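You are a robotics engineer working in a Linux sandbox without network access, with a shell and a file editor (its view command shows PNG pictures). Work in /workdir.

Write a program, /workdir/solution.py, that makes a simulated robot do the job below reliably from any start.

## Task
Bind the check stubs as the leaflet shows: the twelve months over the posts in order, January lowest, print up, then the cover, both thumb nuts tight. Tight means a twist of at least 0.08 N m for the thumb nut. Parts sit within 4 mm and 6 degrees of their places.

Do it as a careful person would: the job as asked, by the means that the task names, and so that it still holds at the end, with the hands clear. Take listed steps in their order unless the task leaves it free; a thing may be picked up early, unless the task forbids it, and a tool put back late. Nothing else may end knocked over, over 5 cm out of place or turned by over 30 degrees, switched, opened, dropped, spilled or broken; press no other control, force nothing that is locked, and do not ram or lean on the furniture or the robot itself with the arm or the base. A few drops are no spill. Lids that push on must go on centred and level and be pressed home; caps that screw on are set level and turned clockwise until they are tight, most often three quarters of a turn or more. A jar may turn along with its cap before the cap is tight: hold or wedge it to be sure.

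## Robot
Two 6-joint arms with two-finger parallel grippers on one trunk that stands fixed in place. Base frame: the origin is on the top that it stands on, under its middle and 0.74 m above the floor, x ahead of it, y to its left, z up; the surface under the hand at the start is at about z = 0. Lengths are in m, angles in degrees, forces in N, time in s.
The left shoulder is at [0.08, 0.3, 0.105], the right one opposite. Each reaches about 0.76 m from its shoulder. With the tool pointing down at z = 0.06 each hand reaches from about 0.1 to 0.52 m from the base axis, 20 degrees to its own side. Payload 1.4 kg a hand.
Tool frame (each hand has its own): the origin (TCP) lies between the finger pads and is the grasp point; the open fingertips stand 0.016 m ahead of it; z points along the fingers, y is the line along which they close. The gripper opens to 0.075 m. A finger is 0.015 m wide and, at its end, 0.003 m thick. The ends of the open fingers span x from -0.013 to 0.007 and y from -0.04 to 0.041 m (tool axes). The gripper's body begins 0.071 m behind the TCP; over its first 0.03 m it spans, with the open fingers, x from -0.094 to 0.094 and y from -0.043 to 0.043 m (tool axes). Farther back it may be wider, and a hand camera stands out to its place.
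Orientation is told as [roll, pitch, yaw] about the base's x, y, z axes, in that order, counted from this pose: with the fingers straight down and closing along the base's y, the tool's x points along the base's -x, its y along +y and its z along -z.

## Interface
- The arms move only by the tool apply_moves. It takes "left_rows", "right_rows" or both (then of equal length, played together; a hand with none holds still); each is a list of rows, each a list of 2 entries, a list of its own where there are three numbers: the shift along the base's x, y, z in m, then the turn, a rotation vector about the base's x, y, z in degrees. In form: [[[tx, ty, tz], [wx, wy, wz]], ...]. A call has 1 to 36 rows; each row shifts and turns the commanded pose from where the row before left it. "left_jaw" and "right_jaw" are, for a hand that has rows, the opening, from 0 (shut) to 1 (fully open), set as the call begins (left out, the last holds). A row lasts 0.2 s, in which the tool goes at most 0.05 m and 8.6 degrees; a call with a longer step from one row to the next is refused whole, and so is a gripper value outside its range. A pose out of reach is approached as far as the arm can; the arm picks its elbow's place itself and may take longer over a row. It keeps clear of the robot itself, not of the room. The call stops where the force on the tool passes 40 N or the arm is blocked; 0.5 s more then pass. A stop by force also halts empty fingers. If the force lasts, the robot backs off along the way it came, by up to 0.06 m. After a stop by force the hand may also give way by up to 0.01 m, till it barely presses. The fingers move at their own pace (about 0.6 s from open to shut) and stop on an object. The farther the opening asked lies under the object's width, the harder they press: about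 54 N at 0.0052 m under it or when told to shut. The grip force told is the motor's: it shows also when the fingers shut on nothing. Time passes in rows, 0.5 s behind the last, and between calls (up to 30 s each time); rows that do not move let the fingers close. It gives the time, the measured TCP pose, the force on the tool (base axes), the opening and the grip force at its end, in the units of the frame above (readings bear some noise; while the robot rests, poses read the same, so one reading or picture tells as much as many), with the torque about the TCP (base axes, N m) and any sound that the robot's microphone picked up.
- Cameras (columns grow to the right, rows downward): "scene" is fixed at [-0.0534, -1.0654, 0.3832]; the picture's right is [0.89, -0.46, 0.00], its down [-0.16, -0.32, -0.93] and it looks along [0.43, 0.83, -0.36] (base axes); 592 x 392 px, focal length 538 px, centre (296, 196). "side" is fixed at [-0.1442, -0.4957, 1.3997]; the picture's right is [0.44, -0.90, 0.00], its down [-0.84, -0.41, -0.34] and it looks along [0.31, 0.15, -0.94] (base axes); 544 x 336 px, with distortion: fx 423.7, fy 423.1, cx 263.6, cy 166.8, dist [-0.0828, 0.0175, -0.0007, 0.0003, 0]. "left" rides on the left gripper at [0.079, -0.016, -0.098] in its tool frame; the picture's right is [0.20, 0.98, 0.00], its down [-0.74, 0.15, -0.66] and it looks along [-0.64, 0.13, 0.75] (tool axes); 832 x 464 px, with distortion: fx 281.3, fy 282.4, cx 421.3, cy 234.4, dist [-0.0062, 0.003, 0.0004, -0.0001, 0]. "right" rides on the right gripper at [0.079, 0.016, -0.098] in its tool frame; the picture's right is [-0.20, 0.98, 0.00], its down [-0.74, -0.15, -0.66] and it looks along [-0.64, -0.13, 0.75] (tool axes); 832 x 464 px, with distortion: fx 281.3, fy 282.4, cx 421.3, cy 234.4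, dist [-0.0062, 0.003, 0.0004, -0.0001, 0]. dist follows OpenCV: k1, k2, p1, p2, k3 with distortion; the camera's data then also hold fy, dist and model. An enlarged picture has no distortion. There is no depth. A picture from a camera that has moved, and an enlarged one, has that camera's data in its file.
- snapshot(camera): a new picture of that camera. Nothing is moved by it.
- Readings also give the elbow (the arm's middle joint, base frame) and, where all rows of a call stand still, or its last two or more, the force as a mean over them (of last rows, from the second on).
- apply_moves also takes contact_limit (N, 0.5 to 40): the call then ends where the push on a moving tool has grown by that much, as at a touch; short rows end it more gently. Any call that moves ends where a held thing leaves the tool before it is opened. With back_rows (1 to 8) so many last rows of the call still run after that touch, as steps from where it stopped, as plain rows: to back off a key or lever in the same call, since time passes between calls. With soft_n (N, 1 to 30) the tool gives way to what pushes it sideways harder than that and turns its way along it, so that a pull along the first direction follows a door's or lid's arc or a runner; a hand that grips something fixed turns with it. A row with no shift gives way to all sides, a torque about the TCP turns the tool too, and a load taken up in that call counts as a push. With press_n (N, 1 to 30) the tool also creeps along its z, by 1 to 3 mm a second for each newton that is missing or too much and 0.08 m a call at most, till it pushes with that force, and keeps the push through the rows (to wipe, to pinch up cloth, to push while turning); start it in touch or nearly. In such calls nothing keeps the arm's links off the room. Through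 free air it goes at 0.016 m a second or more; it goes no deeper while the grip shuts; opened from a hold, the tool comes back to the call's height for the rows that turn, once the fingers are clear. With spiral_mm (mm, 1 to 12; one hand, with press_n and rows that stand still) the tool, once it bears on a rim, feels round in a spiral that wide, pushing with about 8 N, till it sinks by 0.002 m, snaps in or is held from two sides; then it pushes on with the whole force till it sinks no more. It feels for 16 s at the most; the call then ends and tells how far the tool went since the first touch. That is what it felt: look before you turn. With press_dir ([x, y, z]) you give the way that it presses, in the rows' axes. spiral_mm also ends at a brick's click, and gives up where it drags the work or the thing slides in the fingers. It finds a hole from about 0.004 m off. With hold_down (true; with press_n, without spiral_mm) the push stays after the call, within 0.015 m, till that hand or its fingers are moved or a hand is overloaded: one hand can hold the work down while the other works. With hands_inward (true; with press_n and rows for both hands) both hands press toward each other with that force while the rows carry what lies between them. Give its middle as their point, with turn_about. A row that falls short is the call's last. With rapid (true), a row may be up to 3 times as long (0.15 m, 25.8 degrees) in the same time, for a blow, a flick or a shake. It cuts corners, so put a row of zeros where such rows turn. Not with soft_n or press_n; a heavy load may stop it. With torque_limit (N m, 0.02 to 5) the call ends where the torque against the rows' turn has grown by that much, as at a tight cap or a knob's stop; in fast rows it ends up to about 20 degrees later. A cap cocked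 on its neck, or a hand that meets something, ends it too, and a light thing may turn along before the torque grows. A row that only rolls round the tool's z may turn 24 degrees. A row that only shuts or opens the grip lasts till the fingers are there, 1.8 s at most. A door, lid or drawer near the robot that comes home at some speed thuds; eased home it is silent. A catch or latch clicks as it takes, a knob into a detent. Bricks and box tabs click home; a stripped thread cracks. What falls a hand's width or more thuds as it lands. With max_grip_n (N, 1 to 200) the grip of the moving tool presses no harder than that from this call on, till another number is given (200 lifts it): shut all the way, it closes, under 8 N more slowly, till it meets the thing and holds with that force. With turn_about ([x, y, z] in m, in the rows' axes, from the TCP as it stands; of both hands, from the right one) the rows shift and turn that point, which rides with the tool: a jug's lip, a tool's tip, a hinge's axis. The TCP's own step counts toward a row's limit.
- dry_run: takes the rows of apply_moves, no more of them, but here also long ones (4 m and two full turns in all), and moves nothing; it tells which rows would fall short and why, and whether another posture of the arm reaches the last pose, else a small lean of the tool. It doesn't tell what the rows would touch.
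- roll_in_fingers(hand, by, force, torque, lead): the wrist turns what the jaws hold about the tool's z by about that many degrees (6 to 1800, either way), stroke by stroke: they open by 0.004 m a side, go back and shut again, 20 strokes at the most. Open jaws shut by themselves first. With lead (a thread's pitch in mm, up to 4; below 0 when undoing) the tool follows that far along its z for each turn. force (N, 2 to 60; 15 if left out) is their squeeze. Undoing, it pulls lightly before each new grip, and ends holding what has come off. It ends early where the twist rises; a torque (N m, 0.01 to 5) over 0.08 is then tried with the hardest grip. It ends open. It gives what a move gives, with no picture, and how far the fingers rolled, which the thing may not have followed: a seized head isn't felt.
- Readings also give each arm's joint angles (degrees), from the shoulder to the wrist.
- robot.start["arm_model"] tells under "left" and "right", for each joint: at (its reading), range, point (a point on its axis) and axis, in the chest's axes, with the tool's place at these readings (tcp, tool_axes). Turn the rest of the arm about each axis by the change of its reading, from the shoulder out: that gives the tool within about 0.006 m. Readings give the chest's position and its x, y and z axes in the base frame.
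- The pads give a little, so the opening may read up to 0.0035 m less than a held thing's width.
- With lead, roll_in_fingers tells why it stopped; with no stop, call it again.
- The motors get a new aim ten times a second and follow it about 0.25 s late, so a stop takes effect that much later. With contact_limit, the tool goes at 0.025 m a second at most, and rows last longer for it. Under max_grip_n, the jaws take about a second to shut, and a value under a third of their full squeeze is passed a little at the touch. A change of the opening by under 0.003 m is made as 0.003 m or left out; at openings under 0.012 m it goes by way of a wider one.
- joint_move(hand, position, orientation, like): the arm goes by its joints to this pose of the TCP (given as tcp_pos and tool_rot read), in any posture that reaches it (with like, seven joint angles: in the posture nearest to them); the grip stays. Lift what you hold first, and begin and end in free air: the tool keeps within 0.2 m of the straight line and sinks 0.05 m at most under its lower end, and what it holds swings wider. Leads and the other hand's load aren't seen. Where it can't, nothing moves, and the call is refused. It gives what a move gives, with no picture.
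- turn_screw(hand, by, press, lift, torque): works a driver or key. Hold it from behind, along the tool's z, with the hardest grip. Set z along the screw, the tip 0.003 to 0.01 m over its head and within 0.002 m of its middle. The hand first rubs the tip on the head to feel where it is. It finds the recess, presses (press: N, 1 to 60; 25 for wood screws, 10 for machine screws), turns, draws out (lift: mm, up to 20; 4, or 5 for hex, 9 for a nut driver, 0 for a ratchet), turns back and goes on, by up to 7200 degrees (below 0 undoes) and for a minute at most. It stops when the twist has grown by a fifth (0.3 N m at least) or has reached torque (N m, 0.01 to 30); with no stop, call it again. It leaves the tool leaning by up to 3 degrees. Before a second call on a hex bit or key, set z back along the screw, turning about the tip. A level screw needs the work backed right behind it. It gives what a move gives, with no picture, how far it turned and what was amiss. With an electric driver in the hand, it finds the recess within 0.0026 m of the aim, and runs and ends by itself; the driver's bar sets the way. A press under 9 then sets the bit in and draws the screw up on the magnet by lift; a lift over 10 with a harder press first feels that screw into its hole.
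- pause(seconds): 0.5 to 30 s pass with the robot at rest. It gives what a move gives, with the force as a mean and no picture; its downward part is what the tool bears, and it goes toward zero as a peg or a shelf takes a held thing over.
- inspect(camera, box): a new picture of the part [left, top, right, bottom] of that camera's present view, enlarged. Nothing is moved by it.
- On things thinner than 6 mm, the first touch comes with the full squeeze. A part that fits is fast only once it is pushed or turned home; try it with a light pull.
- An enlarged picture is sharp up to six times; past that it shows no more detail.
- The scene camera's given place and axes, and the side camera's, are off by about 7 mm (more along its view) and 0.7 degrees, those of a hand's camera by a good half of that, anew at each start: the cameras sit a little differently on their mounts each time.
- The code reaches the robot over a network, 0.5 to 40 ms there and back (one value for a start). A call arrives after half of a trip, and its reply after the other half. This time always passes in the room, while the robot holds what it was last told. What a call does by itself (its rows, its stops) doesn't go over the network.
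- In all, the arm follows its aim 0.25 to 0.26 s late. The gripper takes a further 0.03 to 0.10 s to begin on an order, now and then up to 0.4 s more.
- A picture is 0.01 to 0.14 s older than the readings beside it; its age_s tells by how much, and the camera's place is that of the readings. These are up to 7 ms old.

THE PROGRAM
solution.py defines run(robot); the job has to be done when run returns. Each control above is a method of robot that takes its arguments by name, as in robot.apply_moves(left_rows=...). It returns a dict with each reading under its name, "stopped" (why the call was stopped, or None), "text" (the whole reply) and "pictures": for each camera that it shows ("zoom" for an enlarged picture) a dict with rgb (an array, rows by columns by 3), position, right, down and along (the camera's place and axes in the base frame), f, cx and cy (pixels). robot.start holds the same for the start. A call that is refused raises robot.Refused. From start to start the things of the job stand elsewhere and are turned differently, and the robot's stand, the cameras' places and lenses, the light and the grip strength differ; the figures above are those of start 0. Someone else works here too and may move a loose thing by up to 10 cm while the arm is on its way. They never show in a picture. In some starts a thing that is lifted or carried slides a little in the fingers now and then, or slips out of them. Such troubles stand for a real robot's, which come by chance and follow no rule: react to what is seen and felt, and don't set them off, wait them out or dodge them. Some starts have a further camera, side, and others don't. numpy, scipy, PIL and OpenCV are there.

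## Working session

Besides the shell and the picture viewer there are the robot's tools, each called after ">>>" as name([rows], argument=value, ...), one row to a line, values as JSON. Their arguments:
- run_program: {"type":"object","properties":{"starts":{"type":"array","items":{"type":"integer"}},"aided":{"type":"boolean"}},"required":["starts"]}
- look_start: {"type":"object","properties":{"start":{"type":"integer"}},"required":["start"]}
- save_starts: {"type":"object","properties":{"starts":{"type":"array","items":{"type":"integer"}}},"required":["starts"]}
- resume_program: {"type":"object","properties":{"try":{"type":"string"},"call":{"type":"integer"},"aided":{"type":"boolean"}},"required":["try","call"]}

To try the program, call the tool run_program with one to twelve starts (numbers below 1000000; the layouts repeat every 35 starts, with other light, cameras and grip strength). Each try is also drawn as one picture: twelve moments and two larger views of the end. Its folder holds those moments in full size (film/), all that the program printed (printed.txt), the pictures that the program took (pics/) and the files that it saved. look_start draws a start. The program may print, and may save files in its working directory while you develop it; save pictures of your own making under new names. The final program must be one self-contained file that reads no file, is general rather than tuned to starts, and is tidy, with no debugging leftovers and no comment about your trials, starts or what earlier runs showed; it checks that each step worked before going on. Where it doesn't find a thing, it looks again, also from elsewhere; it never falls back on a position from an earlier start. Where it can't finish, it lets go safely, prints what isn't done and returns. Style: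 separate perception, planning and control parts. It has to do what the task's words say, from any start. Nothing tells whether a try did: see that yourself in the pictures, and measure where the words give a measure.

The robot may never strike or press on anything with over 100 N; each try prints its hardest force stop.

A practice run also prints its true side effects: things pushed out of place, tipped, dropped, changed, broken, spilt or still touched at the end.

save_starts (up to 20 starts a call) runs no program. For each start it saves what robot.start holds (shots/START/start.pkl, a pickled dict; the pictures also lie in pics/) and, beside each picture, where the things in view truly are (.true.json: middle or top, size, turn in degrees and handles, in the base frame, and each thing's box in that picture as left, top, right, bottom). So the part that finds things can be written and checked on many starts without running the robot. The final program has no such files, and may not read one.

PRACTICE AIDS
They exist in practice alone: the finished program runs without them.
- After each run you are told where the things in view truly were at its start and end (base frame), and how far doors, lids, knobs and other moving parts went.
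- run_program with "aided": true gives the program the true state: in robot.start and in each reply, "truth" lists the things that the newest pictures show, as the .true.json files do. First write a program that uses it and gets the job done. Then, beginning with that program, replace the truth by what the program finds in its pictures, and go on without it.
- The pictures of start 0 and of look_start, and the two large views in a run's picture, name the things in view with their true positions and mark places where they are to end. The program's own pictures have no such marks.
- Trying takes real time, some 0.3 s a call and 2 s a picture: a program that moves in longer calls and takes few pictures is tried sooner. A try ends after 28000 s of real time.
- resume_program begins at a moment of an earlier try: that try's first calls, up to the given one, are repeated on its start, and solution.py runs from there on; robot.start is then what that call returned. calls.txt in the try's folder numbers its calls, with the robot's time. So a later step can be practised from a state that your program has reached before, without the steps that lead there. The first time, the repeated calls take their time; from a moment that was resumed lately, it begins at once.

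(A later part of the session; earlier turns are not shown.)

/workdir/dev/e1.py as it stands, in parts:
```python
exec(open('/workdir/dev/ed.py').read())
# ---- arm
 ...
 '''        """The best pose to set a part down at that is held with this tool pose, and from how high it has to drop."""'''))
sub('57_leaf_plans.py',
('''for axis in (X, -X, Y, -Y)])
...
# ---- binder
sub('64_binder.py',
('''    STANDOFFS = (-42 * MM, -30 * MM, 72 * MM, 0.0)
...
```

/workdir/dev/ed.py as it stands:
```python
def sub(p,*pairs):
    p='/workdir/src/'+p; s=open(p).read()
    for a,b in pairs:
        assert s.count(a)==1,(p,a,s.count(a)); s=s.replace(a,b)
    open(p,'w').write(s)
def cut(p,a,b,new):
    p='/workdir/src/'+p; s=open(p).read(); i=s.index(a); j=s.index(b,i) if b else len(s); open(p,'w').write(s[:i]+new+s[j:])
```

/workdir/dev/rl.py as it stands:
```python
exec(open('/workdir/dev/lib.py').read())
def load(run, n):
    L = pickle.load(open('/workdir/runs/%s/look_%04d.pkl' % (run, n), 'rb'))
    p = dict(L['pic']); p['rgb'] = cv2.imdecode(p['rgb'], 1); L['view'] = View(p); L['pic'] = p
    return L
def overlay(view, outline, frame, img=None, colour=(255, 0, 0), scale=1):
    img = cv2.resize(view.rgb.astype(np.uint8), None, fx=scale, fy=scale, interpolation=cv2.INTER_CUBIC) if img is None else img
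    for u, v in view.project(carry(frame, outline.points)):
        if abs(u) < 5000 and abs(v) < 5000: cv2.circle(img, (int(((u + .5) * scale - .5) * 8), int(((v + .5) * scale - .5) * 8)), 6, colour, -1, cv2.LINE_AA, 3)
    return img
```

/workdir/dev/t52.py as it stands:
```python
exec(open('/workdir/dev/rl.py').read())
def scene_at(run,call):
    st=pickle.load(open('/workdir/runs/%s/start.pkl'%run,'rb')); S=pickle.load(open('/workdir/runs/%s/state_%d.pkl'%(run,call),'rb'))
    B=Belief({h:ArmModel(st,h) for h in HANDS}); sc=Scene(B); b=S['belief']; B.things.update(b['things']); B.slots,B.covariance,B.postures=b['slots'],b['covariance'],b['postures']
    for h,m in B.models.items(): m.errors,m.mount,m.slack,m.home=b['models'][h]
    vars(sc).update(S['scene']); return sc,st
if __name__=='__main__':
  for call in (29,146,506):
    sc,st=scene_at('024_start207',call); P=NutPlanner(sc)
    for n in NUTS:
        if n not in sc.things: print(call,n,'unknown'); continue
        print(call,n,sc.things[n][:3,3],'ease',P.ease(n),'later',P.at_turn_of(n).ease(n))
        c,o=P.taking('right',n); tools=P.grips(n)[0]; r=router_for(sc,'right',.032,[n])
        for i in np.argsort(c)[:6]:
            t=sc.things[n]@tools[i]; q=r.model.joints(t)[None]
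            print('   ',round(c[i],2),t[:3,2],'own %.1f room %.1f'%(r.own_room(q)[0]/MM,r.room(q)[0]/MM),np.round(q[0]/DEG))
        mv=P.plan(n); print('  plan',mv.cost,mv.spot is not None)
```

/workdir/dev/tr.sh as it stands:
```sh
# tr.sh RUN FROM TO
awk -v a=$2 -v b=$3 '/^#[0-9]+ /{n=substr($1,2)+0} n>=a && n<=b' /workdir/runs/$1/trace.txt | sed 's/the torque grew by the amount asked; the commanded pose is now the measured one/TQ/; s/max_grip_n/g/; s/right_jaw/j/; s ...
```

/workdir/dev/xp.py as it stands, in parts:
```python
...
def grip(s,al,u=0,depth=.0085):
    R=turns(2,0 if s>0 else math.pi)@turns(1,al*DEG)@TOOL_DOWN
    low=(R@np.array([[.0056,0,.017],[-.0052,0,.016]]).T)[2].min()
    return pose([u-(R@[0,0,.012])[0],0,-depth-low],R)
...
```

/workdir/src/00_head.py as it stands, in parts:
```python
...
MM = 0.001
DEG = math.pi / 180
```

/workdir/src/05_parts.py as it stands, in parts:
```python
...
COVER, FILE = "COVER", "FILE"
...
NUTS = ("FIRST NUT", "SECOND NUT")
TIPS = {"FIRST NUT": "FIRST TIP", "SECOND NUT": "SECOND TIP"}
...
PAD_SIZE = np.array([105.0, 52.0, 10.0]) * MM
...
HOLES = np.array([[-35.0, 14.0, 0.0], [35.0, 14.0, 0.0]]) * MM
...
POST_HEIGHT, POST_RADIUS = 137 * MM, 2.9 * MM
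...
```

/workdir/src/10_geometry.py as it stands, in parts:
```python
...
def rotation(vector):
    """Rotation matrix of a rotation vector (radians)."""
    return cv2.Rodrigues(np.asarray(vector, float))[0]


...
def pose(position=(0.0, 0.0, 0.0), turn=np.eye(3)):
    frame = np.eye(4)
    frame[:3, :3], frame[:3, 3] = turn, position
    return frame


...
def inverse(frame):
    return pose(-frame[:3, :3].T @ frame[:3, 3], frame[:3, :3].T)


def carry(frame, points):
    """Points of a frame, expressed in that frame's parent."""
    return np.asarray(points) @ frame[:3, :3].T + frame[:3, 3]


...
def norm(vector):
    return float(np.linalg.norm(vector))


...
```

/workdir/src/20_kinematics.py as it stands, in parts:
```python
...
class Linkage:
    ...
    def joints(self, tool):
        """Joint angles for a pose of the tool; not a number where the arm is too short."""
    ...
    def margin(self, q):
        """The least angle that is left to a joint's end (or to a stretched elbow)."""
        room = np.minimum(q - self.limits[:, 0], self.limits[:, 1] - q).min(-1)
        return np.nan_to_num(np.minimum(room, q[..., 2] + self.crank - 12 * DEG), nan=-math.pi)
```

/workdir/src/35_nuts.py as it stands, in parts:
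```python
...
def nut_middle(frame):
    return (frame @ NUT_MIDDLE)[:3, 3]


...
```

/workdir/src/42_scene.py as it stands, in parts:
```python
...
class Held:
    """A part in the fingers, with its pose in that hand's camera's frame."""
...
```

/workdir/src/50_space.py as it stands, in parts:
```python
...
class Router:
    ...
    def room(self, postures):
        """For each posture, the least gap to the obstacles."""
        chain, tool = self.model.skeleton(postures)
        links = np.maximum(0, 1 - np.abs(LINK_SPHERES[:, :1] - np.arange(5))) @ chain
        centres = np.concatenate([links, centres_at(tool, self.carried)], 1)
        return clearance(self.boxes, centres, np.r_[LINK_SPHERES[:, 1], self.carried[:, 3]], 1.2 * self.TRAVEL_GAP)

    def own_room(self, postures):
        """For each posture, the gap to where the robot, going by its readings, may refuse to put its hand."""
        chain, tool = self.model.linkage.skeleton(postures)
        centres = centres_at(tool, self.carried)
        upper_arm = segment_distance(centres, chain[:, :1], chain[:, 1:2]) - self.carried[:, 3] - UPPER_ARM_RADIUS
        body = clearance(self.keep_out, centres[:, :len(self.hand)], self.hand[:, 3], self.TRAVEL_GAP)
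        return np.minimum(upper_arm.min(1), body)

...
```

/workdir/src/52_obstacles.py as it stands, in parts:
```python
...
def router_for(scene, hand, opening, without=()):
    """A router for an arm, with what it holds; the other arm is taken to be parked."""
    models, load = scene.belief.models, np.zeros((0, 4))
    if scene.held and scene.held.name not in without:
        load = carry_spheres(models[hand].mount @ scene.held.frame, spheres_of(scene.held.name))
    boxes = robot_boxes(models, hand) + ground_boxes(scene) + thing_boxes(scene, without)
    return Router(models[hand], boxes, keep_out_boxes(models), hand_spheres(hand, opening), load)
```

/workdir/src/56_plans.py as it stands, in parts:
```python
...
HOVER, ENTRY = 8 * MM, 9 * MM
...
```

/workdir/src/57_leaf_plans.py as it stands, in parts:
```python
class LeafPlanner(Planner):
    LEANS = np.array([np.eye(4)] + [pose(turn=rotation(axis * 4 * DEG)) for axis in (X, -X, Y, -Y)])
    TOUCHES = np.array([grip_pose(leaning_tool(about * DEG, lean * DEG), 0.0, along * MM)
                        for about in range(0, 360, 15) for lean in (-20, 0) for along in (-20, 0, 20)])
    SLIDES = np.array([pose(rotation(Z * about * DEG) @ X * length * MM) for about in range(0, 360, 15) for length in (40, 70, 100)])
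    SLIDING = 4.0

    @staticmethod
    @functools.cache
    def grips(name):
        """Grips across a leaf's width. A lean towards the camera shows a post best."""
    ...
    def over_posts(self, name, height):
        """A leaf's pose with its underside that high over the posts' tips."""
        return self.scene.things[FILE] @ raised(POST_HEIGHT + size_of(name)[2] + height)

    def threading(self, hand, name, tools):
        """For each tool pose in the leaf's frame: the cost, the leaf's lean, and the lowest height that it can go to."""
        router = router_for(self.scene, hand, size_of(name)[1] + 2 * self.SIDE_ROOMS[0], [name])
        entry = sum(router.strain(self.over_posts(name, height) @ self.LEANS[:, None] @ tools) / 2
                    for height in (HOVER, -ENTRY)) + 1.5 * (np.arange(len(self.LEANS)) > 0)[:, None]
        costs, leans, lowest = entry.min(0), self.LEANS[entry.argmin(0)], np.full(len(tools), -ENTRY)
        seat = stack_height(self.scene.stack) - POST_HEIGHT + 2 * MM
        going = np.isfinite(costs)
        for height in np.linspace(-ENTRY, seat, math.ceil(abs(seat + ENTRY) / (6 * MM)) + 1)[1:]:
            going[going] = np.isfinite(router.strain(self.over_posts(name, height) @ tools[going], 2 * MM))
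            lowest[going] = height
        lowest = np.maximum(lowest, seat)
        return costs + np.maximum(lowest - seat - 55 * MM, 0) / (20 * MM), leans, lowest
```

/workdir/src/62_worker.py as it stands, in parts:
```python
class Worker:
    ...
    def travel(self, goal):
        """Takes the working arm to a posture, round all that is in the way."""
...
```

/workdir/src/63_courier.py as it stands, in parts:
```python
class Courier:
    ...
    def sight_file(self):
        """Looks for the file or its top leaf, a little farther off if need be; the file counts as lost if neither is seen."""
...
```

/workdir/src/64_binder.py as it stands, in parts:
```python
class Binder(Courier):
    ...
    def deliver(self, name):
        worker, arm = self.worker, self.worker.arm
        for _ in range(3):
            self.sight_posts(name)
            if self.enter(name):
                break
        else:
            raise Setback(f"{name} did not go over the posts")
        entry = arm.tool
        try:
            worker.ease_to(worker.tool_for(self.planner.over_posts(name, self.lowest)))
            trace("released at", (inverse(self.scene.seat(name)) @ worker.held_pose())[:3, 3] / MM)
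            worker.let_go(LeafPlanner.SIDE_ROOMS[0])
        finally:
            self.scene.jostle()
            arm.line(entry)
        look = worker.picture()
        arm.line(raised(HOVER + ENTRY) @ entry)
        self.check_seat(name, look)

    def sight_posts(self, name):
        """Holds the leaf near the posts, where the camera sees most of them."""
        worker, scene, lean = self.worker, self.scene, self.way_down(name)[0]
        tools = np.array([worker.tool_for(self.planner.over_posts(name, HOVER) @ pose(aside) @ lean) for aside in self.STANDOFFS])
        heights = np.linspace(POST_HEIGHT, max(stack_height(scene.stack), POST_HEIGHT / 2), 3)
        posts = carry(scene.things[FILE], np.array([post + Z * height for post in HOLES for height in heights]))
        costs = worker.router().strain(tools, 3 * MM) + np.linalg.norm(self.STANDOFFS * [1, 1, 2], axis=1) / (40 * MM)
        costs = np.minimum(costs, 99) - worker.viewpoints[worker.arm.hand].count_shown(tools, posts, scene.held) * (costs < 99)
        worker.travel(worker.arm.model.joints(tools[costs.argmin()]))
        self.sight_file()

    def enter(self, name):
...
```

View /workdir/dev/m.png

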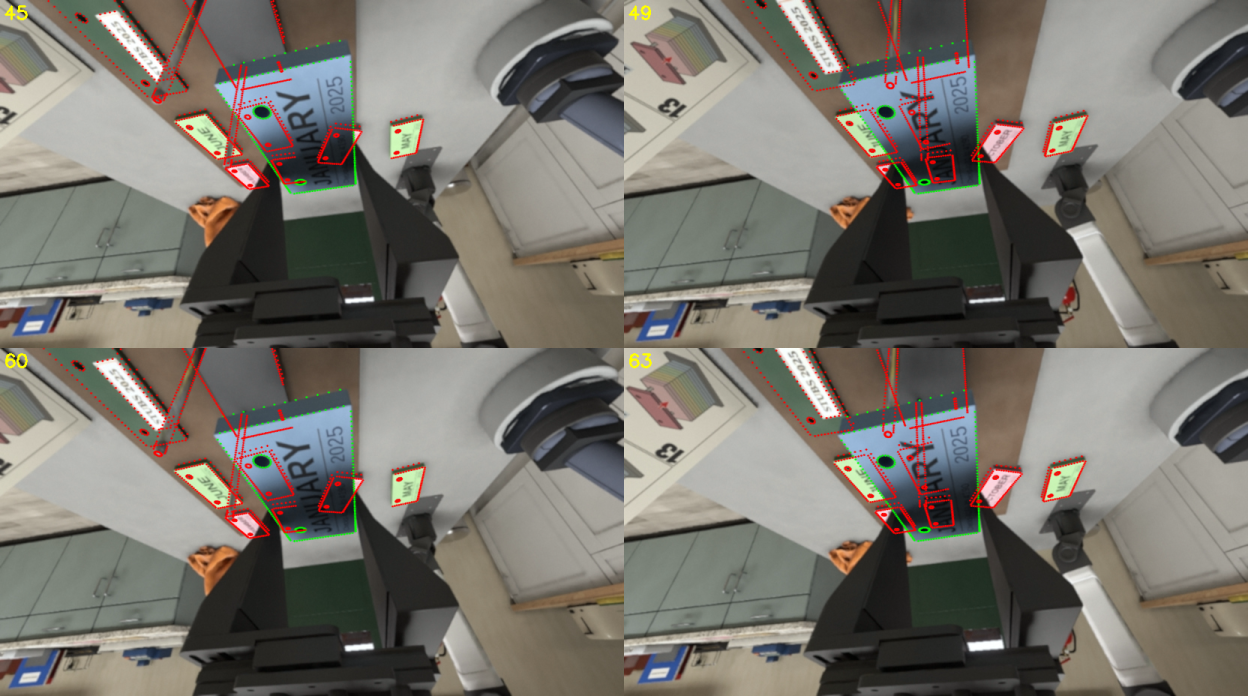

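```bash
cd /workdir; cat > dev/t54.py <<'F'
exec(open('/workdir/dev/t52.py').read().split("if __name__")[0])
run='028_start210'
for call in (115,274,349,418,439):
    sc,st=scene_at(run,call); S=pickle.load(open('/workdir/runs/%s/state_%d.pkl'%(run,call),'rb')); sc.held=Held(*S['held']); h=S['hand']; m=sc.belief.models[h]; name=sc.held.name
    P=LeafPlanner(sc); grip=inverse(m.mount@sc.held.frame); r=router_for(sc,h,.065,[name]); print(call,name,h,grip[:3,2],grip[:3,3]/MM)
    for ht in (HOVER,-ENTRY):
        q=m.joints(P.over_posts(name,ht)@P.LEANS@grip); print('   margin',np.round(m.linkage.margin(q)/DEG,1),'room',np.round(r.room(np.nan_to_num(q))/MM,1),'own',np.round(r.own_room(np.nan_to_num(q))/MM),np.round(q[0]/DEG))
print(m.linkage.limits/DEG)
F
python3 dev/t54.py; grep "^MOVE" runs/028_start210/trace.txt | cut -c1-110; bash dev/tr.sh 028_start242 735 782 120 | grep "centred\|pressed\|SETB\|follow S\|press_n"; bash dev/tr.sh 028_start233 56 66 120 | grep -v "^follow"
```

```text
115 MARCH right [-0.0826 -0.0115 -0.9965] [ 1.6035 -0.0547 10.8576]
   margin [-1.9  1.3 -5.1 -2.2 -1.8] room [26.4 26.4 26.4 26.4 26.4] own [22. 22. 22. 22. 22.] [  8. -11. 101.  90.  -7. -82.]
   margin [ 1.9  5.  -1.2  1.5  2. ] room [25.6 26.1 25.1 26.3 24.8] own [22. 22. 22. 22. 22.] [  8. -12. 105.  86.  -7. -82.]
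274 AUGUST right [ 0.0861  0.0035 -0.9963] [14.1237 -0.0585 12.0362]
   margin [-1.3  1.9 -4.5 -1.1 -1.8] room [25.1 26.4 23.6 24.4 26. ] own [22. 22. 22. 22. 22.] [-11. -12. 101.  89.   3.  79.]
   margin [ 2.4  5.6 -0.7  2.7  2. ] room [17.5 18.1 17.1 17.  18.2] own [22. 22. 22. 22. 22.] [-11. -13. 105.  86.   3.  79.]
349 OCTOBER right [ 0.0002 -0.0063 -1.    ] [0.8417 0.0378 9.4215]
   margin [-1.5  1.7 -4.6 -1.6 -1.6] room [26.4 26.4 26.4 26.4 26.4] own [22. 22. 22. 22. 22.] [ 12. -11. 101.  89.  -2. -79.]
   margin [ 2.3  5.4 -0.8  2.2  2.2] room [23.9 24.6 23.2 25.  22.8] own [22. 22. 22. 22. 22.] [ 12. -12. 106.  86.  -2. -79.]
418 DECEMBER right [-0.083  -0.0019 -0.9965] [ 0.9821 -0.0961  9.4704]
   margin [-1.3  2.  -4.5 -1.6 -1.1] room [26.4 26.4 26.4 26.4 26.4] own [22. 22. 22. 22. 22.] [  8. -12. 101.  89.  -6. -82.]
   margin [ 2.5  5.7 -0.6  2.2  2.6] room [21.8 19.6 19.4 21.5 22.1] own [22. 22. 22. 22. 22.] [  8. -13. 106.  85.  -6. -82.]
439 DECEMBER right [-0.0887 -0.0108 -0.996 ] [0.5089 0.0825 9.0878]
   margin [-1.6  1.6 -4.8 -1.9 -1.4] room [26.4 26.4 26.4 26.4 26.4] own [22. 22. 22. 22. 22.] [  8. -11. 101.  90.  -7. -82.]
   margin [ 2.2  5.3 -0.9  1.8  2.3] room [21.1 19.5 18.8 20.9 21.4] own [22. 22. 22. 22. 22.] [  8. -12. 106.  86.  -7. -82.]
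[[-148.  173.]
 [ -88.  118.]
 [   2.  175.]
 [ -88.   88.]
 [ -88.   88.]
 [-118.  118.]]
MOVE SECOND NUT 3.8 right [ 0.09 -0.15 -0.98] [-1.04  1.8   7.81] 0.0322 [ 0.35 -0.37  0.02] 
MOVE JANUARY 3.21 right [-0.17  0.   -0.98] [-11.92  -0.     9.81] 0.065 False 
MOVE FEBRUARY 2.93 right [-0.09  0.   -1.  ] [-12.95  -0.     9.52] 0.065 False 
MOVE MARCH 2.85 right [-0.09  0.   -1.  ] [ 1.05 -0.    9.52] 0.065 False 
MOVE MARCH 2.83 right [-0.09  0.   -1.  ] [ 1.05 -0.    9.52] 0.065 False 
MOVE APRIL 2.85 right [-0.09  0.   -1.  ] [ 1.05 -0.    9.52] 0.065 False 
MOVE MAY 2.88 right [-0.09  0.   -1.  ] [ 1.05 -0.    9.52] 0.065 False 
MOVE JUNE 3.74 right [ 0.09 -0.   -1.  ] [-1.05  0.    8.55] 0.065 False 
MOVE JULY 2.9 right [-0.09  0.   -1.  ] [ 1.05 -0.    9.52] 0.065 False 
MOVE AUGUST 3.05 right [ 0.09  0.   -1.  ] [12.95  0.    9.52] 0.065 False 
MOVE AUGUST 2.9 right [-0.09  0.   -1.  ] [ 1.05 -0.    9.52] 0.065 False 
MOVE SEPTEMBER 3.05 right [ 0.  0. -1.] [0.  0.  9.1] 0.065 False 
MOVE OCTOBER 3 right [ 0.  0. -1.] [0.  0.  9.1] 0.065 False 
MOVE OCTOBER 3.01 right [-0.17  0.   -0.98] [-11.92  -0.     9.81] 0.065 False 
MOVE NOVEMBER 3.55 right [-0.26  0.   -0.97] [-24.89  -0.     9.97] 0.065 False 
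MOVE DECEMBER 2.89 right [-0.09  0.   -1.  ] [ 1.05 -0.    9.52] 0.065 False 
MOVE DECEMBER 2.92 right [-0.09  0.   -1.  ] [ 1.05 -0.    9.52] 0.065 False 
MOVE DECEMBER 3.96 right [-0.17  0.   -0.98] [-11.92  -0.     9.81] 0.065 False 
MOVE COVER 2.88 right [-0.09  0.   -1.  ] [ 1.05 -0.   11.52] 0.067 False 
MOVE FIRST NUT 0.574 right [ 0.26  0.   -0.97] [-3.11  0.    7.97] 0.0322 False 
MOVE SECOND NUT 0.576 right [ 0.25 -0.07 -0.97] [-3.    0.8   7.97] 0.0322 False 
centred [-1.04 -0.06 12.81] [-1.07 -0.04 0. ]
#736 r apply 10 {'press_n': 5, 'press_dir': [0.0, 0.0, -1.0]} d [0. 0. 0.] t 952 [ 336.9 -183.6 174.4] F [0.1, -1.1, 5.1
pressed [-0.46 1.12 10.99] 0.862
follow SECOND TIP True 0.955 42 [ 0.73 -0.79 1.65 -0.16 0.01 -0.01] 1.82
follow SECOND TIP True 0.659 29 [-0.65 -0.36 0.18 -0.17 -0.13 0.05] 1.37
centred [ 0.16 0.44 12.01] [0. 0. 0.]
#755 r apply 10 {'press_n': 5, 'press_dir': [0.0, 0.0, -1.0]} d [0. 0. 0.] t 968 [ 336.6 -183.4 174.1] F [1.1, -1.6, 6.1
pressed [ 0.1 0.65 10.17] 1.21
centred [ 0.18 -0.78 11.92] [-0.05 -0.33 0. ]
#767 r apply 10 {'press_n': 5, 'press_dir': [0.0, 0.0, -1.0]} d [0. 0. 0.] t 975 [ 336.7 -183.5 174.1] F [0.0, -0.7, 4.6
pressed [ 0.33 -0.29 10. ] 1.23
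centred [-0.66 0.06 12.09] [-0.22 -0.18 0. ]
#777 r apply 10 {'press_n': 5, 'press_dir': [0.0, 0.0, -1.0]} d [0. 0. 0.] t 983 [ 336.4 -182.4 174.4] F [0.5, -0.7, 5.3
pressed [ 0.11 1. 10.49] 1.55
SETBACK SECOND NUT did not go onto its post 
#56 l apply 1 {'g': 200, 'j': 0.8666666666666667} d [0. 0. 0.] t 116 [322.5 141.5 96.9] F [0.1, -0.9, -0.5] T [0.0, 0.07
#57 l apply 6 d [-1. -0.3 70. ] t 118 [322. 141.3 167.3] F [0.7, 0.0, -1.1] T [-0.05, 0.0, 0.01] w 65.1 0.1 
#58 snapshot left
#59 l apply 3 d [-0.1 0.7 16.4] t 119 [321.2 142.2 184. ] F [-1.1, 0.1, -1.4] T [-0.01, -0.02, 0.0] w 65.1 0.1 
on posts 0 0.896 103 [ 1.58 -0.19 0.54 0.08 0.14 -0.65] None
CHECKPOINT call 59 stack 1 real 225 s
MOVE FEBRUARY 0.0499 left [ 0.34 0. -0.94] [-4.1 0. 9.98] 0.065 False 
#60 l apply 1 {'g': 200, 'j': 0.8666666666666667} d [0. 0. 0.] t 121 [321.3 142.3 184. ] F [-1.3, 1.4, -0.3] T [-0.01, -
#61 l apply 10 d [-135.4 -111.7 -111.9] t 123 [188.4 30.2 73.5] F [-0.3, 0.6, -0.4] T [-0.01, 0.01, 0.03] w 65.1 0.1 
#62 snapshot left
saw FEB JUL SEP
SETBACK FEBRUARY has moved 
CHECKPOINT call 62 stack 1 real 231 s
MOVE FEBRUARY 1.17 left [ 0.5 0. -0.87] [-6. 0. 9.61] 0.065 False 
#63 l apply 1 {'g': 200, 'j': 0.8666666666666667} d [0. 0. 0.] t 125 [187.2 30.2 72.8] F [0.0, 0.9, 0.2] T [0.01, 0.01, 
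#64 l apply 4 d [-6.6 6.9 -0.8] t 127 [179.4 37.6 70.3] F [0.6, -1.6, 0.3] T [0.03, 0.01, 0.03] w 65.1 0.1 
#65 snapshot left
saw FEB JUL
SETBACK FEBRUARY has moved 
CHECKPOINT call 65 stack 1 real 239 s
MOVE FEBRUARY 0.416 left [ 0.34 0. -0.94] [-4.1 0. 9.98] 0.065 False 
#66 l apply 1 {'g': 200, 'j': 0.8666666666666667} d [0. 0. 0.] t 128 [179.3 37.6 70.2] F [-0.3, -1.0, 0.2] T [0.02, -0.0
```

```bash
cd /workdir; cat > /tmp/e.py <<'F'
exec(open('/workdir/dev/ed.py').read())
sub('57_leaf_plans.py',
('''    LEANS = np.array([np.eye(4)] + [pose(turn=rotation(axis * 4 * DEG)) for axis in (X, -X, Y, -Y)])
''','''    # Leans of a leaf about its holes' lower rims, which give the wrist more play over the posts.
    TILTS = np.array([0 * X, 4 * X, -4 * X, 4 * Y, -4 * Y, 6.5 * X, -6.5 * X]) * DEG
    RIMS = pose(HOLES.mean(0) - Z * PAD_SIZE[2])
    LEANS = RIMS @ np.array([pose(turn=rotation(tilt)) for tilt in TILTS]) @ inverse(RIMS)
'''),
('''+ 1.5 * (np.arange(len(self.LEANS)) > 0)[:, None]''','''+ (np.linalg.norm(self.TILTS, axis=1)[:, None] / (3.3 * DEG)) ** 2'''))
sub('64_binder.py',
('''        worker, arm = self.worker, self.worker.arm
        for _ in range(3):
            self.sight_posts(name)
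''','''        worker, arm, standoffs = self.worker, self.worker.arm, []
        for _ in range(3):
            standoffs.append(self.sight_posts(name, standoffs))
'''),
('''    def sight_posts(self, name):
        """Holds the leaf near the posts, where the camera sees most of them."""''',
'''    def sight_posts(self, name, tried):
        """Holds the leaf near the posts, where the camera sees most of them from a new side; gives that standoff."""'''),
('''        worker.travel(worker.arm.model.joints(tools[costs.argmin()]))
        self.sight_file()
''','''        costs += sum(6 * (np.linalg.norm(self.STANDOFFS - aside, axis=1) < 39 * MM) for aside in tried)
        worker.travel(worker.arm.model.joints(tools[costs.argmin()]))
        self.sight_file()
        return self.STANDOFFS[costs.argmin()]
'''))
F
python3 /tmp/e.py; cat > dev/t55.py <<'F'
exec(open('/workdir/dev/rl.py').read())
run='028_start242'
for f in sorted(glob.glob('/workdir/runs/%s/look_0[678]*.pkl'%run)):
    n=int(f[-8:-4]); L=pickle.load(open(f,'rb'))
    if 690<n<830 and L['held'] and L['held'][0]==NUTS[1] and TIPS[NUTS[1]] in L['things'] and L['pic']['f']>500:
        t=[x for x in L['truth'] if 'nut' in x['name'] and x['centre'][1]<-.15]; F=[x for x in L['truth'] if x['name']=='stub file']
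        held=L['camera']@L['held'][1]
        if t and t[0]['centre'][2]<.168: print(n,'true nut',t[0]['centre'],t[0]['tilt'],'believed',nut_middle(held)/MM,'tip',L['things'][TIPS[NUTS[1]]][:3,3]/MM,'file tip',carry(L['things'][FILE],HOLES[1]+Z*POST_HEIGHT)/MM)
F
python3 dev/t55.py;  bash dev/tr.sh 028_start242 680 830 100 | grep "centred\|pressed\|SETB\|follow SECOND TIP\|MOVE"
```

```text
693 true nut [0.334, -0.177, 0.162] 1 believed [ 332.678  -178.7116  162.8887] tip [ 333.6291 -179.092   155.5509] file tip [ 334.0737 -180.0226  154.6681]
706 true nut [0.335, -0.179, 0.165] 0 believed [ 334.0065 -181.0679  166.1452] tip [ 333.8669 -180.9047  155.749 ] file tip [ 333.7065 -179.9382  154.6421]
712 true nut [0.337, -0.18, 0.162] 1 believed [ 335.5283 -180.7251  162.7168] tip [ 334.0929 -181.0709  155.7601] file tip [ 333.9303 -180.1175  154.6554]
718 true nut [0.337, -0.18, 0.164] 1 believed [ 335.6033 -181.7279  165.8462] tip [ 333.9712 -180.5232  155.7386] file tip [ 333.8063 -179.5681  154.6365]
722 true nut [0.335, -0.179, 0.162] 1 believed [ 334.2308 -180.2333  162.9433] tip [ 334.003  -180.7661  155.7489] file tip [ 333.8389 -179.8128  154.6452]
728 true nut [0.335, -0.18, 0.166] 0 believed [ 333.5941 -181.4244  167.7154] tip [ 334.0055 -180.5282  155.7428] file tip [ 333.8403 -179.5747  154.6396]
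738 true nut [0.335, -0.178, 0.162] 1 believed [ 333.2391 -180.0909  162.6272] tip [ 333.8648 -180.7068  155.7497] file tip [ 333.685  -179.7566  154.6332]
751 true nut [0.333, -0.179, 0.165] 1 believed [ 332.4159 -180.9683  165.7656] tip [ 333.0706 -180.9165  156.2117] file tip [ 333.5035 -180.2355  154.6301]
757 true nut [0.334, -0.179, 0.162] 1 believed [ 333.203  -180.0942  162.2728] tip [ 333.2291 -180.8622  156.2284] file tip [ 333.661  -180.184   154.6348]
762 true nut [0.334, -0.179, 0.163] 1 believed [ 333.074  -179.9011  164.7775] tip [ 333.3564 -180.5554  156.1999] file tip [ 333.7867 -179.8749  154.6067]
769 true nut [0.335, -0.179, 0.161] 1 believed [ 333.8183 -181.0843  162.2487] tip [ 333.2877 -180.4486  156.224 ] file tip [ 333.7176 -179.7673  154.631 ]
779 true nut [0.335, -0.178, 0.162] 1 believed [ 333.0853 -179.3361  162.6254] tip [ 333.3696 -180.6314  156.2082] file tip [ 333.7711 -179.9563  154.6336]
801 true nut [0.235, -0.151, 0.056] 1 believed [ 233.7709 -151.1237   56.7697] tip [ 333.6605 -179.8669  156.3615] file tip [ 334.0466 -179.1599  154.7938]
812 true nut [0.334, -0.18, 0.165] 0 believed [ 333.2139 -181.0113  166.1605] tip [ 333.588  -180.5403  156.0547] file tip [ 333.9399 -179.7103  154.6983]
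816 true nut [0.334, -0.18, 0.159] 0 believed [ 333.3423 -180.683   159.2257] tip [ 333.5425 -180.5932  156.0775] file tip [ 333.9136 -179.7703  154.6801]
pressed [ 0.44 0.98 11.25] 1.17
centred [-0.7 0.01 11.59] [-0.56 -0.27 0. ]
pressed [-1.05 0.78 11.23] 0.74
follow SECOND TIP True 0.909 40 [ 0.91 -0.4 1.41 -0.22 0.06 0.03] 1.67
follow SECOND TIP False 0.619 26 [-1.33 -0.15 -0.34 -0.27 -0.06 -0.02] inf
centred [ 0.11 -0.33 12.19] [0. 0. 0.]
pressed [ 1.79 -0.27 11. ] 0.911
centred [-0.77 -0.3 12.39] [-0.89 0.13 0. ]
pressed [ 0.36 0.35 10.99] 0.798
centred [-1.04 -0.06 12.81] [-1.07 -0.04 0. ]
pressed [-0.46 1.12 10.99] 0.862
follow SECOND TIP True 0.955 42 [ 0.73 -0.79 1.65 -0.16 0.01 -0.01] 1.82
follow SECOND TIP True 0.659 29 [-0.65 -0.36 0.18 -0.17 -0.13 0.05] 1.37
centred [ 0.16 0.44 12.01] [0. 0. 0.]
pressed [ 0.1 0.65 10.17] 1.21
centred [ 0.18 -0.78 11.92] [-0.05 -0.33 0. ]
pressed [ 0.33 -0.29 10. ] 1.23
centred [-0.66 0.06 12.09] [-0.22 -0.18 0. ]
pressed [ 0.11 1. 10.49] 1.55
SETBACK SECOND NUT did not go onto its post 
MOVE SECOND NUT 0.531 right [ 0.18 0.18 -0.97] [-2.2 -2.2 7.97] 0.0322 False 
follow SECOND TIP True 1 34 [ 0.66 -1.09 2.2 0. 0.02 -0. ] 1.87
follow SECOND TIP True 0.905 38 [-1.02 -0.24 -0.66 -0.16 -0.06 0.1 ] 0.799
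centred [ 0.2 0.22 11.75] [0. 0. 0.]
pressed [0.1 0.16 6.91] 0.572
```

```bash
cd /workdir; cat src/00_head.py src/10_geometry.py src/30_view.py src/33_plan_view.py src/35_file.py src/37_table.py src/38_fingers.py
```

```text
import collections
import contextlib
import copy
import functools
import itertools
import math
from dataclasses import dataclass, field

import cv2
import numpy as np
from scipy import ndimage
from scipy.spatial.transform import Rotation

MM = 0.001
DEG = math.pi / 180
# ---------------------------------------------------------------- geometry

X, Y, Z = np.eye(3)


def skew(v):
    return np.array([[0.0, -v[2], v[1]], [v[2], 0.0, -v[0]], [-v[1], v[0], 0.0]])


def rotation(vector):
    """Rotation matrix of a rotation vector (radians)."""
    return cv2.Rodrigues(np.asarray(vector, float))[0]


def rotation_vector(matrix):
    return Rotation.from_matrix(matrix).as_rotvec()


def pose(position=(0.0, 0.0, 0.0), turn=np.eye(3)):
    frame = np.eye(4)
    frame[:3, :3], frame[:3, 3] = turn, position
    return frame


def flat_pose(x, y, z, yaw):
    return pose((x, y, z), rotation(Z * yaw))


def raised(height):
    """A shift along z; for an array of heights, an array of them."""
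    frames = np.tile(np.eye(4), np.shape(height) + (1, 1))
    frames[..., 2, 3] = height
    return frames


def facing(direction):
    """A rotation that turns z into that direction by the shortest way."""
    axis = np.cross(Z, direction)
    return rotation(axis / (norm(axis) + 1e-12) * math.atan2(norm(axis), direction[2]))


def inverse(frame):
    return pose(-frame[:3, :3].T @ frame[:3, 3], frame[:3, :3].T)


def carry(frame, points):
    """Points of a frame, expressed in that frame's parent."""
    return np.asarray(points) @ frame[:3, :3].T + frame[:3, 3]


def nudge(frame, step):
    """The frame shifted by step[:3] and turned by step[3:], both in its own axes."""
    return frame @ pose(step[:3], rotation(step[3:]))


def difference(frame, other):
    """The step that nudges frame onto other."""
    between = inverse(frame) @ other
    return np.r_[between[:3, 3], rotation_vector(between[:3, :3])]


def adjoint(frame):
    """Turns a nudge of a frame's parent into the nudge that the frame gets from it."""
    back = inverse(frame)
    matrix = np.zeros((6, 6))
    matrix[:3, :3] = matrix[3:, 3:] = back[:3, :3]
    matrix[:3, 3:] = skew(back[:3, 3]) @ back[:3, :3]
    return matrix


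def yaw_of(frame):
    return math.atan2(frame[1, 0], frame[0, 0])


def lean_of(frame):
    return math.acos(np.clip(frame[2, 2], -1.0, 1.0))


def wrap(angle):
    return (angle + math.pi) % (2 * math.pi) - math.pi


def norm(vector):
    return float(np.linalg.norm(vector))


def box_corners(low, high):
    return np.array(list(itertools.product(*zip(low, high))))


def between(start, end, shift=8 * MM, turn=3 * DEG):
    """Poses along the straight way from one pose to another, both included."""
    step = difference(start, end)
    count = 1 + math.ceil(max(norm(step[:3]) / shift, norm(step[3:]) / turn, 1))
    return np.array([nudge(start, step * share) for share in np.linspace(0, 1, count)])
# ================================================================ perception

PIXEL_MIDDLE = 0.5
GAMMA = 2.2


class View:
    """One picture with its lens. Poses of things are given in the camera's frame."""

    def __init__(self, picture):
        self.rgb = np.asarray(picture["rgb"], np.float32)
        self.height, self.width = self.rgb.shape[:2]
        self.focal = np.array([picture["f"], picture.get("fy", picture["f"])], float)
        self.centre = np.array([picture["cx"], picture["cy"]], float)
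        self.dist = np.asarray(picture.get("dist", np.zeros(5)), float)
        axes = np.column_stack([picture["right"], picture["down"], picture["along"]])
        self.told = pose(picture["position"], Rotation.from_matrix(axes).as_matrix())
        self.hidden = np.zeros((self.height, self.width), np.uint8)

    def project(self, points):
        """Pixels of points in the camera's frame."""
        points = np.asarray(points, float)
        depth = np.maximum(points[..., 2], 1e-3)
        x, y = points[..., 0] / depth, points[..., 1] / depth
        k1, k2, p1, p2, k3 = self.dist
        r2 = np.minimum(x * x + y * y, 4.0)
        gain = 1 + r2 * (k1 + r2 * (k2 + r2 * k3))
        bent = np.stack([x * gain + 2 * p1 * x * y + p2 * (r2 + 2 * x * x),
                         y * gain + 2 * p2 * x * y + p1 * (r2 + 2 * y * y)], -1)
        return bent * self.focal + self.centre - PIXEL_MIDDLE

    def rays(self, pixels):
        """Unit directions, in the camera's frame, of the given pixels."""
        pixels = np.asarray(pixels, float)
        rays = np.ones(pixels.shape[:-1] + (3,))
        rays[..., :2] = (pixels - self.centre) / self.focal
        for _ in range(4):
            rays[..., :2] += (pixels - self.project(rays)) / self.focal
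        return rays / np.linalg.norm(rays, axis=-1, keepdims=True)

    def sample(self, pixels, image=None):
        """Colours at a two-dimensional array of pixels."""
        image = self.rgb if image is None else image
        return cv2.remap(image, np.asarray(pixels, np.float32), None, cv2.INTER_LINEAR,
                         borderMode=cv2.BORDER_REPLICATE)

    def hide(self, corners):
        """Marks what lies behind the convex body with these corners."""
        if corners[:, 2].min() > 5 * MM:
            hull = cv2.convexHull(np.round(np.clip(self.project(corners), -9000, 9000)).astype(np.int32))
            cv2.fillConvexPoly(self.hidden, hull, 1)
            cv2.polylines(self.hidden, [hull], True, 1, 3)

    def without(self, bodies):
        """A copy in which what lies behind those bodies is marked too."""
        view = copy.copy(self)
        view.hidden = self.hidden.copy()
        for corners in bodies:
            view.hide(corners)
        return view

    def shrunk(self, factor):
        """A copy with fewer pixels, by a whole factor."""
        view = copy.copy(self)
        view.height, view.width = self.height // factor, self.width // factor
        whole = np.s_[:view.height * factor, :view.width * factor]
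        view.rgb = cv2.resize(self.rgb[whole], (view.width, view.height), interpolation=cv2.INTER_AREA)
        view.hidden = self.hidden[whole][factor // 2::factor, factor // 2::factor]
        view.focal, view.centre = self.focal / factor, self.centre / factor
        return view

    def shows(self, pixels, margin=1):
        """Which pixels lie in the picture and are not known to be covered."""
        u, v = pixels[..., 0], pixels[..., 1]
        inside = (u >= margin) & (v >= margin) & (u < self.width - margin) & (v < self.height - margin)
        rows = np.clip(v, 0, self.height - 1).astype(int)
        columns = np.clip(u, 0, self.width - 1).astype(int)
        return inside & (self.hidden[rows, columns] == 0)

    def face(self, frame, size, step):
        """The plane z = 0 of a frame seen square-on (x to the right, y up), and where it shows."""
        x = np.arange(-size[0] / 2 + step / 2, size[0] / 2, step)
        y = np.arange(size[1] / 2 - step / 2, -size[1] / 2, -step)
        grid = np.stack([*np.meshgrid(x, y), np.zeros((len(y), len(x)))], -1)
        points = carry(frame, grid)
        pixels = self.project(points)
        return self.sample(pixels), self.shows(pixels) & (points[..., 2] > 0.01)
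class PlanView:
    """A picture laid out on a level plane over the work area, as seen from straight above."""
    SIZE = np.array([0.76, 1.56])

    def __init__(self, view, camera, height, step=1 * MM):
        self.frame, self.step = pose((0.28, 0.0, height)), step
        self.rgb, self.shown = view.face(inverse(camera) @ self.frame, self.SIZE, step)
        rows, columns = np.ogrid[:self.shown.shape[0], :self.shown.shape[1]]
        column, row = self.pixel(camera[:3, 3])
        self.shown &= np.hypot(columns - column, rows - row) * step < 2.2 * (camera[2, 3] - height)

    def place(self, pixels):
        flat = ((np.asarray(pixels, float) + 0.5) * self.step - self.SIZE / 2) * [1, -1]
        return np.concatenate([flat, np.zeros(flat.shape[:-1] + (1,))], -1) + self.frame[:3, 3]

    def pixel(self, points):
        flat = (np.asarray(points) - self.frame[:3, 3])[..., :2] * [1, -1]
        return (flat + self.SIZE / 2) / self.step - 0.5

    def edge_field(self):
        """Edges as complex numbers: strength times twice the direction across them."""
        light = cv2.GaussianBlur(np.log(self.rgb + 25), (0, 0), 0.7)
        rise = cv2.Sobel(light, cv2.CV_32F, 1, 0) / 8 - 1j * cv2.Sobel(light, cv2.CV_32F, 0, 1) / 8
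        doubled = (rise * rise).sum(2)
        steep = np.sqrt(np.abs(doubled)) + 1e-9
        return doubled / steep / (steep + 0.04)


class Mosaic:
    """Several pictures, each with its camera's pose, laid over each other at one height; known bodies are left out."""
    STEP, BORDER = 2 * MM, 200

    def __init__(self, pictures, height, bodies=(), rim=4 * MM):
        self.plans = [PlanView(view, camera, height, self.STEP) for view, camera in pictures]
        self.place, self.pixel = self.plans[0].place, self.plans[0].pixel
        covered = np.zeros(self.plans[0].shown.shape, np.uint8)
        for corners in bodies:
            cv2.fillConvexPoly(covered, cv2.convexHull(np.round(self.pixel(corners)).astype(np.int32)), 1)
        self.free = cv2.dilate(covered, np.ones((1 + 2 * round(rim / self.STEP),) * 2)) == 0

    def blend(self, field_of):
        """The mean of a field over the pictures that show each place."""
        weights = [cv2.erode(plan.shown.astype(np.uint8), np.ones((5, 5))) for plan in self.plans]
        total = sum(field_of(plan) * weight for plan, weight in zip(self.plans, weights))
        return self.free * total / (sum(weights) + np.float32(0.3))

    def match(self, outline, yaws):
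        """For each place, how well the outline lies on the pictures' edges, and with which yaw."""
        edges = self.blend(PlanView.edge_field)
        parts = [np.pad(cv2.GaussianBlur(part.astype(np.float32), (0, 0), 1.0), self.BORDER)
                 for part in (edges.real, edges.imag)]
        rows, columns = edges.shape
        best, best_yaw = np.zeros(edges.shape, np.float32), np.zeros(edges.shape)
        for yaw in yaws:
            turn, score = rotation(Z * yaw), np.zeros(edges.shape, np.float32)
            for point, outward in zip(outline.points @ turn.T / self.STEP, outline.outward @ turn.T):
                top, left = self.BORDER - round(point[1]), self.BORDER + round(point[0])
                across = complex(*outward[:2]) ** 2
                for part, weight in zip(parts, (across.real, across.imag)):
                    score += weight * part[top:top + rows, left:left + columns]
            best_yaw[score > best], best = yaw, np.maximum(score, best)
        return best / len(outline.points), best_yaw

    def search(self, outline, yaws):
        """The level poses where the outline lies best on the pictures' edges, the best first."""
        score, yaw = self.match(outline, yaws)
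        return [flat_pose(*self.place(peak), yaw[peak[1], peak[0]]) for peak in peaks_of(score, 15, 0.0)[:4]]


def peaks_of(values, apart, least):
    """Columns and rows of the local peaks, the highest first."""
    found = np.argwhere((values == cv2.dilate(values, np.ones((apart, apart)))) & (values > least))
    return found[np.argsort(-values[tuple(found.T)])][:, ::-1]
def cylinder_sides(frame, top, bottom, radius, spacing=2 * MM):
    """The two edges that an upright cylinder shows to the camera."""
    eye = inverse(frame)[:3, 3] - top
    aside = np.cross(Z, eye) / max(norm(eye[:2]), 1e-9)
    return joined([straight_edge(top + side * radius * aside, bottom + side * radius * aside, side * aside, 0, spacing)
                   for side in (-1, 1)])


def in_sight(outline, frame, low, high):
    """The part of an outline that the box between two corners does not cover."""
    eye = inverse(frame)[:3, 3]
    shares = (np.array([low, high])[:, None] - eye) / (outline.points - eye + 1e-12)
    return outline[shares.min(0).max(1) > np.minimum(shares.max(0).min(1), 1)]


def tip_outline(view, frame):
    """The thread at the end of a post and, where it is large enough in the picture, its flat tip."""
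    eye = inverse(frame)[:3, 3]
    pixel = norm(eye) / view.focal[0]
    sides = cylinder_sides(frame, -Z * 2 * MM, -Z * 7.5 * MM, THREAD_RADIUS, min(2.5 * pixel, 1 * MM))
    return joined([sides, circle_edge(np.zeros(3), TIP_RADIUS)]) if eye[2] > 0 and TIP_RADIUS > 2.8 * pixel else sides


def file_outline(view, filled, frame):
    """The base and the posts, as far as a stack of the height `filled` leaves them to be seen."""
    edges = [slab_edges(view, frame, rectangle_edge(BASE_SIZE, corner=5 * MM), BASE_SIZE[2])]
    for post in HOLES:
        tip, neck = post + Z * POST_HEIGHT, post + Z * (POST_HEIGHT - THREAD_LENGTH - 1 * MM)
        edges.append(tip_outline(view, frame @ pose(tip)).shifted(tip))
        if filled + 6 * MM < neck[2]:
            edges.append(cylinder_sides(frame, neck, post + Z * (filled + 3 * MM), POST_RADIUS, 3 * MM))
    if not filled:
        return joined(edges + [rectangle_edge(DASH_SIZE, dash, -1, 0.6 * MM) for dash in DASHES])
    reach = COVER_SIZE / 2 + 1 * MM
    return in_sight(joined(edges), frame, (-reach[0], -reach[1], 0.0), (reach[0], reach[1], filled + 1 * MM))
def find_mat(pictures):
    """The pose of the mat's top."""
    found = Mosaic(pictures, MAT_TOP).search(rectangle_edge(MAT_SIZE)[::8], np.arange(-12, 12.1, 0.5) * DEG)
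    return found[0] if found else None


def find_leaflet(pictures, mat, taken):
    """The middle of the leaflet's foot (x away from the robot): the stretch of close print behind the mat."""
    mosaic = Mosaic(pictures, 0.0, taken, 8 * MM)
    busy = mosaic.blend(lambda plan: np.abs(plan.edge_field()))
    behind, beside = MAT_SIZE[0] / 2 + np.arange(0.01, 0.13, mosaic.STEP), np.arange(-0.7, 0.7, mosaic.STEP)
    grid = np.stack(np.broadcast_arrays(behind[:, None], beside, 0.0), -1)
    strip = cv2.remap(busy.astype(np.float32), mosaic.pixel(carry(mat, grid)).astype(np.float32), None, cv2.INTER_LINEAR)
    half = round(LEAFLET_WIDTH / 2 / mosaic.STEP)
    middle = ndimage.uniform_filter1d(np.minimum(strip[15:45].mean(0), 0.3), 2 * half).argmax()
    depthwise = strip[:, max(middle - half, 0):middle + half].mean(1)
    foot = np.argmax(depthwise > (depthwise.min() + depthwise.max()) / 2)
    return mat @ pose((behind[foot], beside[middle], -MAT_TOP))


def find_cloths(pictures, taken):
    """Pose and footprint of each large, strongly coloured thing beside the mat."""
    mosaic = Mosaic(pictures, 10 * MM, taken)
    coloured = mosaic.blend(lambda plan: np.ptp(plan.rgb, axis=2) > 0.4 * plan.rgb.max(2) + 4) > 0.6
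    mask = cv2.morphologyEx(coloured.astype(np.uint8), cv2.MORPH_OPEN, np.ones((9, 9)))
    cloths = []
    for contour in cv2.findContours(mask, cv2.RETR_EXTERNAL, cv2.CHAIN_APPROX_SIMPLE)[0]:
        if cv2.contourArea(contour) * mosaic.STEP ** 2 > 0.009:
            middle, size, angle = cv2.minAreaRect(contour)
            cloths.append((flat_pose(*mosaic.place(middle)[:2], 0.0, -angle * DEG), np.multiply(size, mosaic.STEP)))
    return cloths


def yellowness(rgb):
    return (rgb[..., :2].min(-1) - rgb[..., 2]) / (rgb[..., 1] + 30)


def nut_spots(pictures, taken, ground):
    """Places of round, yellowish spots of a nut's size over that ground, the clearest first."""
    mosaic = Mosaic(pictures, ground + 0.7 * NUT_SIZE[2], taken, 0.0)
    ring = cv2.circle(np.zeros((21, 21), np.uint8), (10, 10), 9, 1).astype(np.float32)

    def brass(plan):
        yellow = np.maximum(yellowness(plan.rgb), 0)
        return cv2.GaussianBlur(yellow, (0, 0), 2.0) - np.sqrt(np.abs(cv2.filter2D(yellow ** 2, -1, ring / ring.sum())))

    score = mosaic.blend(brass) + mosaic.match(circle_edge(np.zeros(3), NUT_SIZE[0] / 2, count=16), [0.0])[0]
    return list(mosaic.place(peaks_of(score.astype(np.float32), 13, 0.2)[:6]))
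# A finger's corners: along the tool's x, outward from its gripping face, along the tool's z.
FINGER_TIP = np.array([[5.0, 0.0, 16.0], [-5.2, 0.0, 16.0], [5.6, 2.8, 17.1]]) * MM
FINGER_FRONT = np.array([[5.6, 2.8, 17.1], [5.8, 7.7, -11.4], [6.0, 20.3, -42.0]]) * MM
FINGER_BACK = np.array([[-5.2, 0.0, 16.0], [-17.7, 0.0, 2.4], [-51.7, 2.3, -35.0]]) * MM
FINGER_ROOT = np.array([[6.0, 27.0, -61.0], [6.0, 0.0, -61.0], [-60.0, 0.0, -46.0], [-7.0, 32.0, -46.0]]) * MM
FULL_OPENING = 75 * MM


def finger_points(corners, side, opening):
    return (corners + Y * opening / 2) * [1, side, 1]


def camera_mount(hand):
    """Where a hand's camera is meant to be, in the tool's frame."""
    side = 1 if hand == "right" else -1
    axes = np.array([[-0.2031 * side, -0.7384, -0.6430], [0.9792, -0.1533 * side, -0.1332 * side], [0, -0.6567, 0.7542]])
    return pose((0.0784, 0.0163 * side, -0.098), Rotation.from_matrix(axes).as_matrix())


def finger_outline(opening):
    edges = []
    for side in (-1, 1):
        for corners, outward in ((FINGER_FRONT, Y * side), (FINGER_BACK, -X), (FINGER_TIP[:2], Z), (FINGER_TIP[::2], Z)):
            points = finger_points(corners, side, opening)
            for start, end in zip(points, points[1:]):
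                edges.append(straight_edge(0.85 * start + 0.15 * end, 0.15 * start + 0.85 * end, outward, 1))
    return joined(edges)


def hide_gripper(view, tool, opening):
    """Marks the pixels that the gripper covers; `tool` is its pose in the camera's frame."""
    view.hide(carry(tool, box_corners((-60 * MM, -55 * MM, -85 * MM), (6 * MM, 55 * MM, -59 * MM))))
    for side in (-1, 1):
        knuckle = np.array([FINGER_FRONT[1], FINGER_FRONT[1] * [1, 0, 1], FINGER_BACK[1]])
        for piece in (np.vstack([FINGER_TIP, knuckle]), np.vstack([knuckle, FINGER_ROOT])):
            view.hide(carry(tool, finger_points(piece, side, opening)))


def find_fingers(views, tool):
    """The tool's pose in the camera's frame: the open fingers stay dark in pictures taken in several postures."""
    view = copy.copy(views[0])
    view.rgb, view.hidden = np.max([each.rgb for each in views], axis=0), np.zeros_like(view.hidden)
    outline = finger_outline(FULL_OPENING)
    light = cv2.GaussianBlur(np.log(view.rgb.mean(2) + 20), (0, 0), 1.0)
    shifts = np.stack(np.meshgrid(*[np.arange(-48.0, 49.0, 1.5)] * 2), -1).reshape(-1, 1, 2)
    guesses = []
    for depth in np.arange(-20, 21, 2.5) * MM:
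        frame = pose(Z * depth) @ tool
        pixels, normals = edge_normals(view, outline, frame)
        rise = view.sample(pixels + shifts + 2 * normals, light) - view.sample(pixels + shifts - 2 * normals, light)
        score = np.clip(rise, -0.1, 0.4).mean(1)
        shift = shifts[score.argmax(), 0] / view.focal * frame[2, 3]
        guesses.append((score.max(), pose(np.r_[shift, 0.0]) @ frame))
    rough = max(guesses, key=lambda guess: guess[0])[1]
    return fit_outline(view, lambda _: outline, rough, covariance_of(2 * MM, 0.2 * DEG))
```

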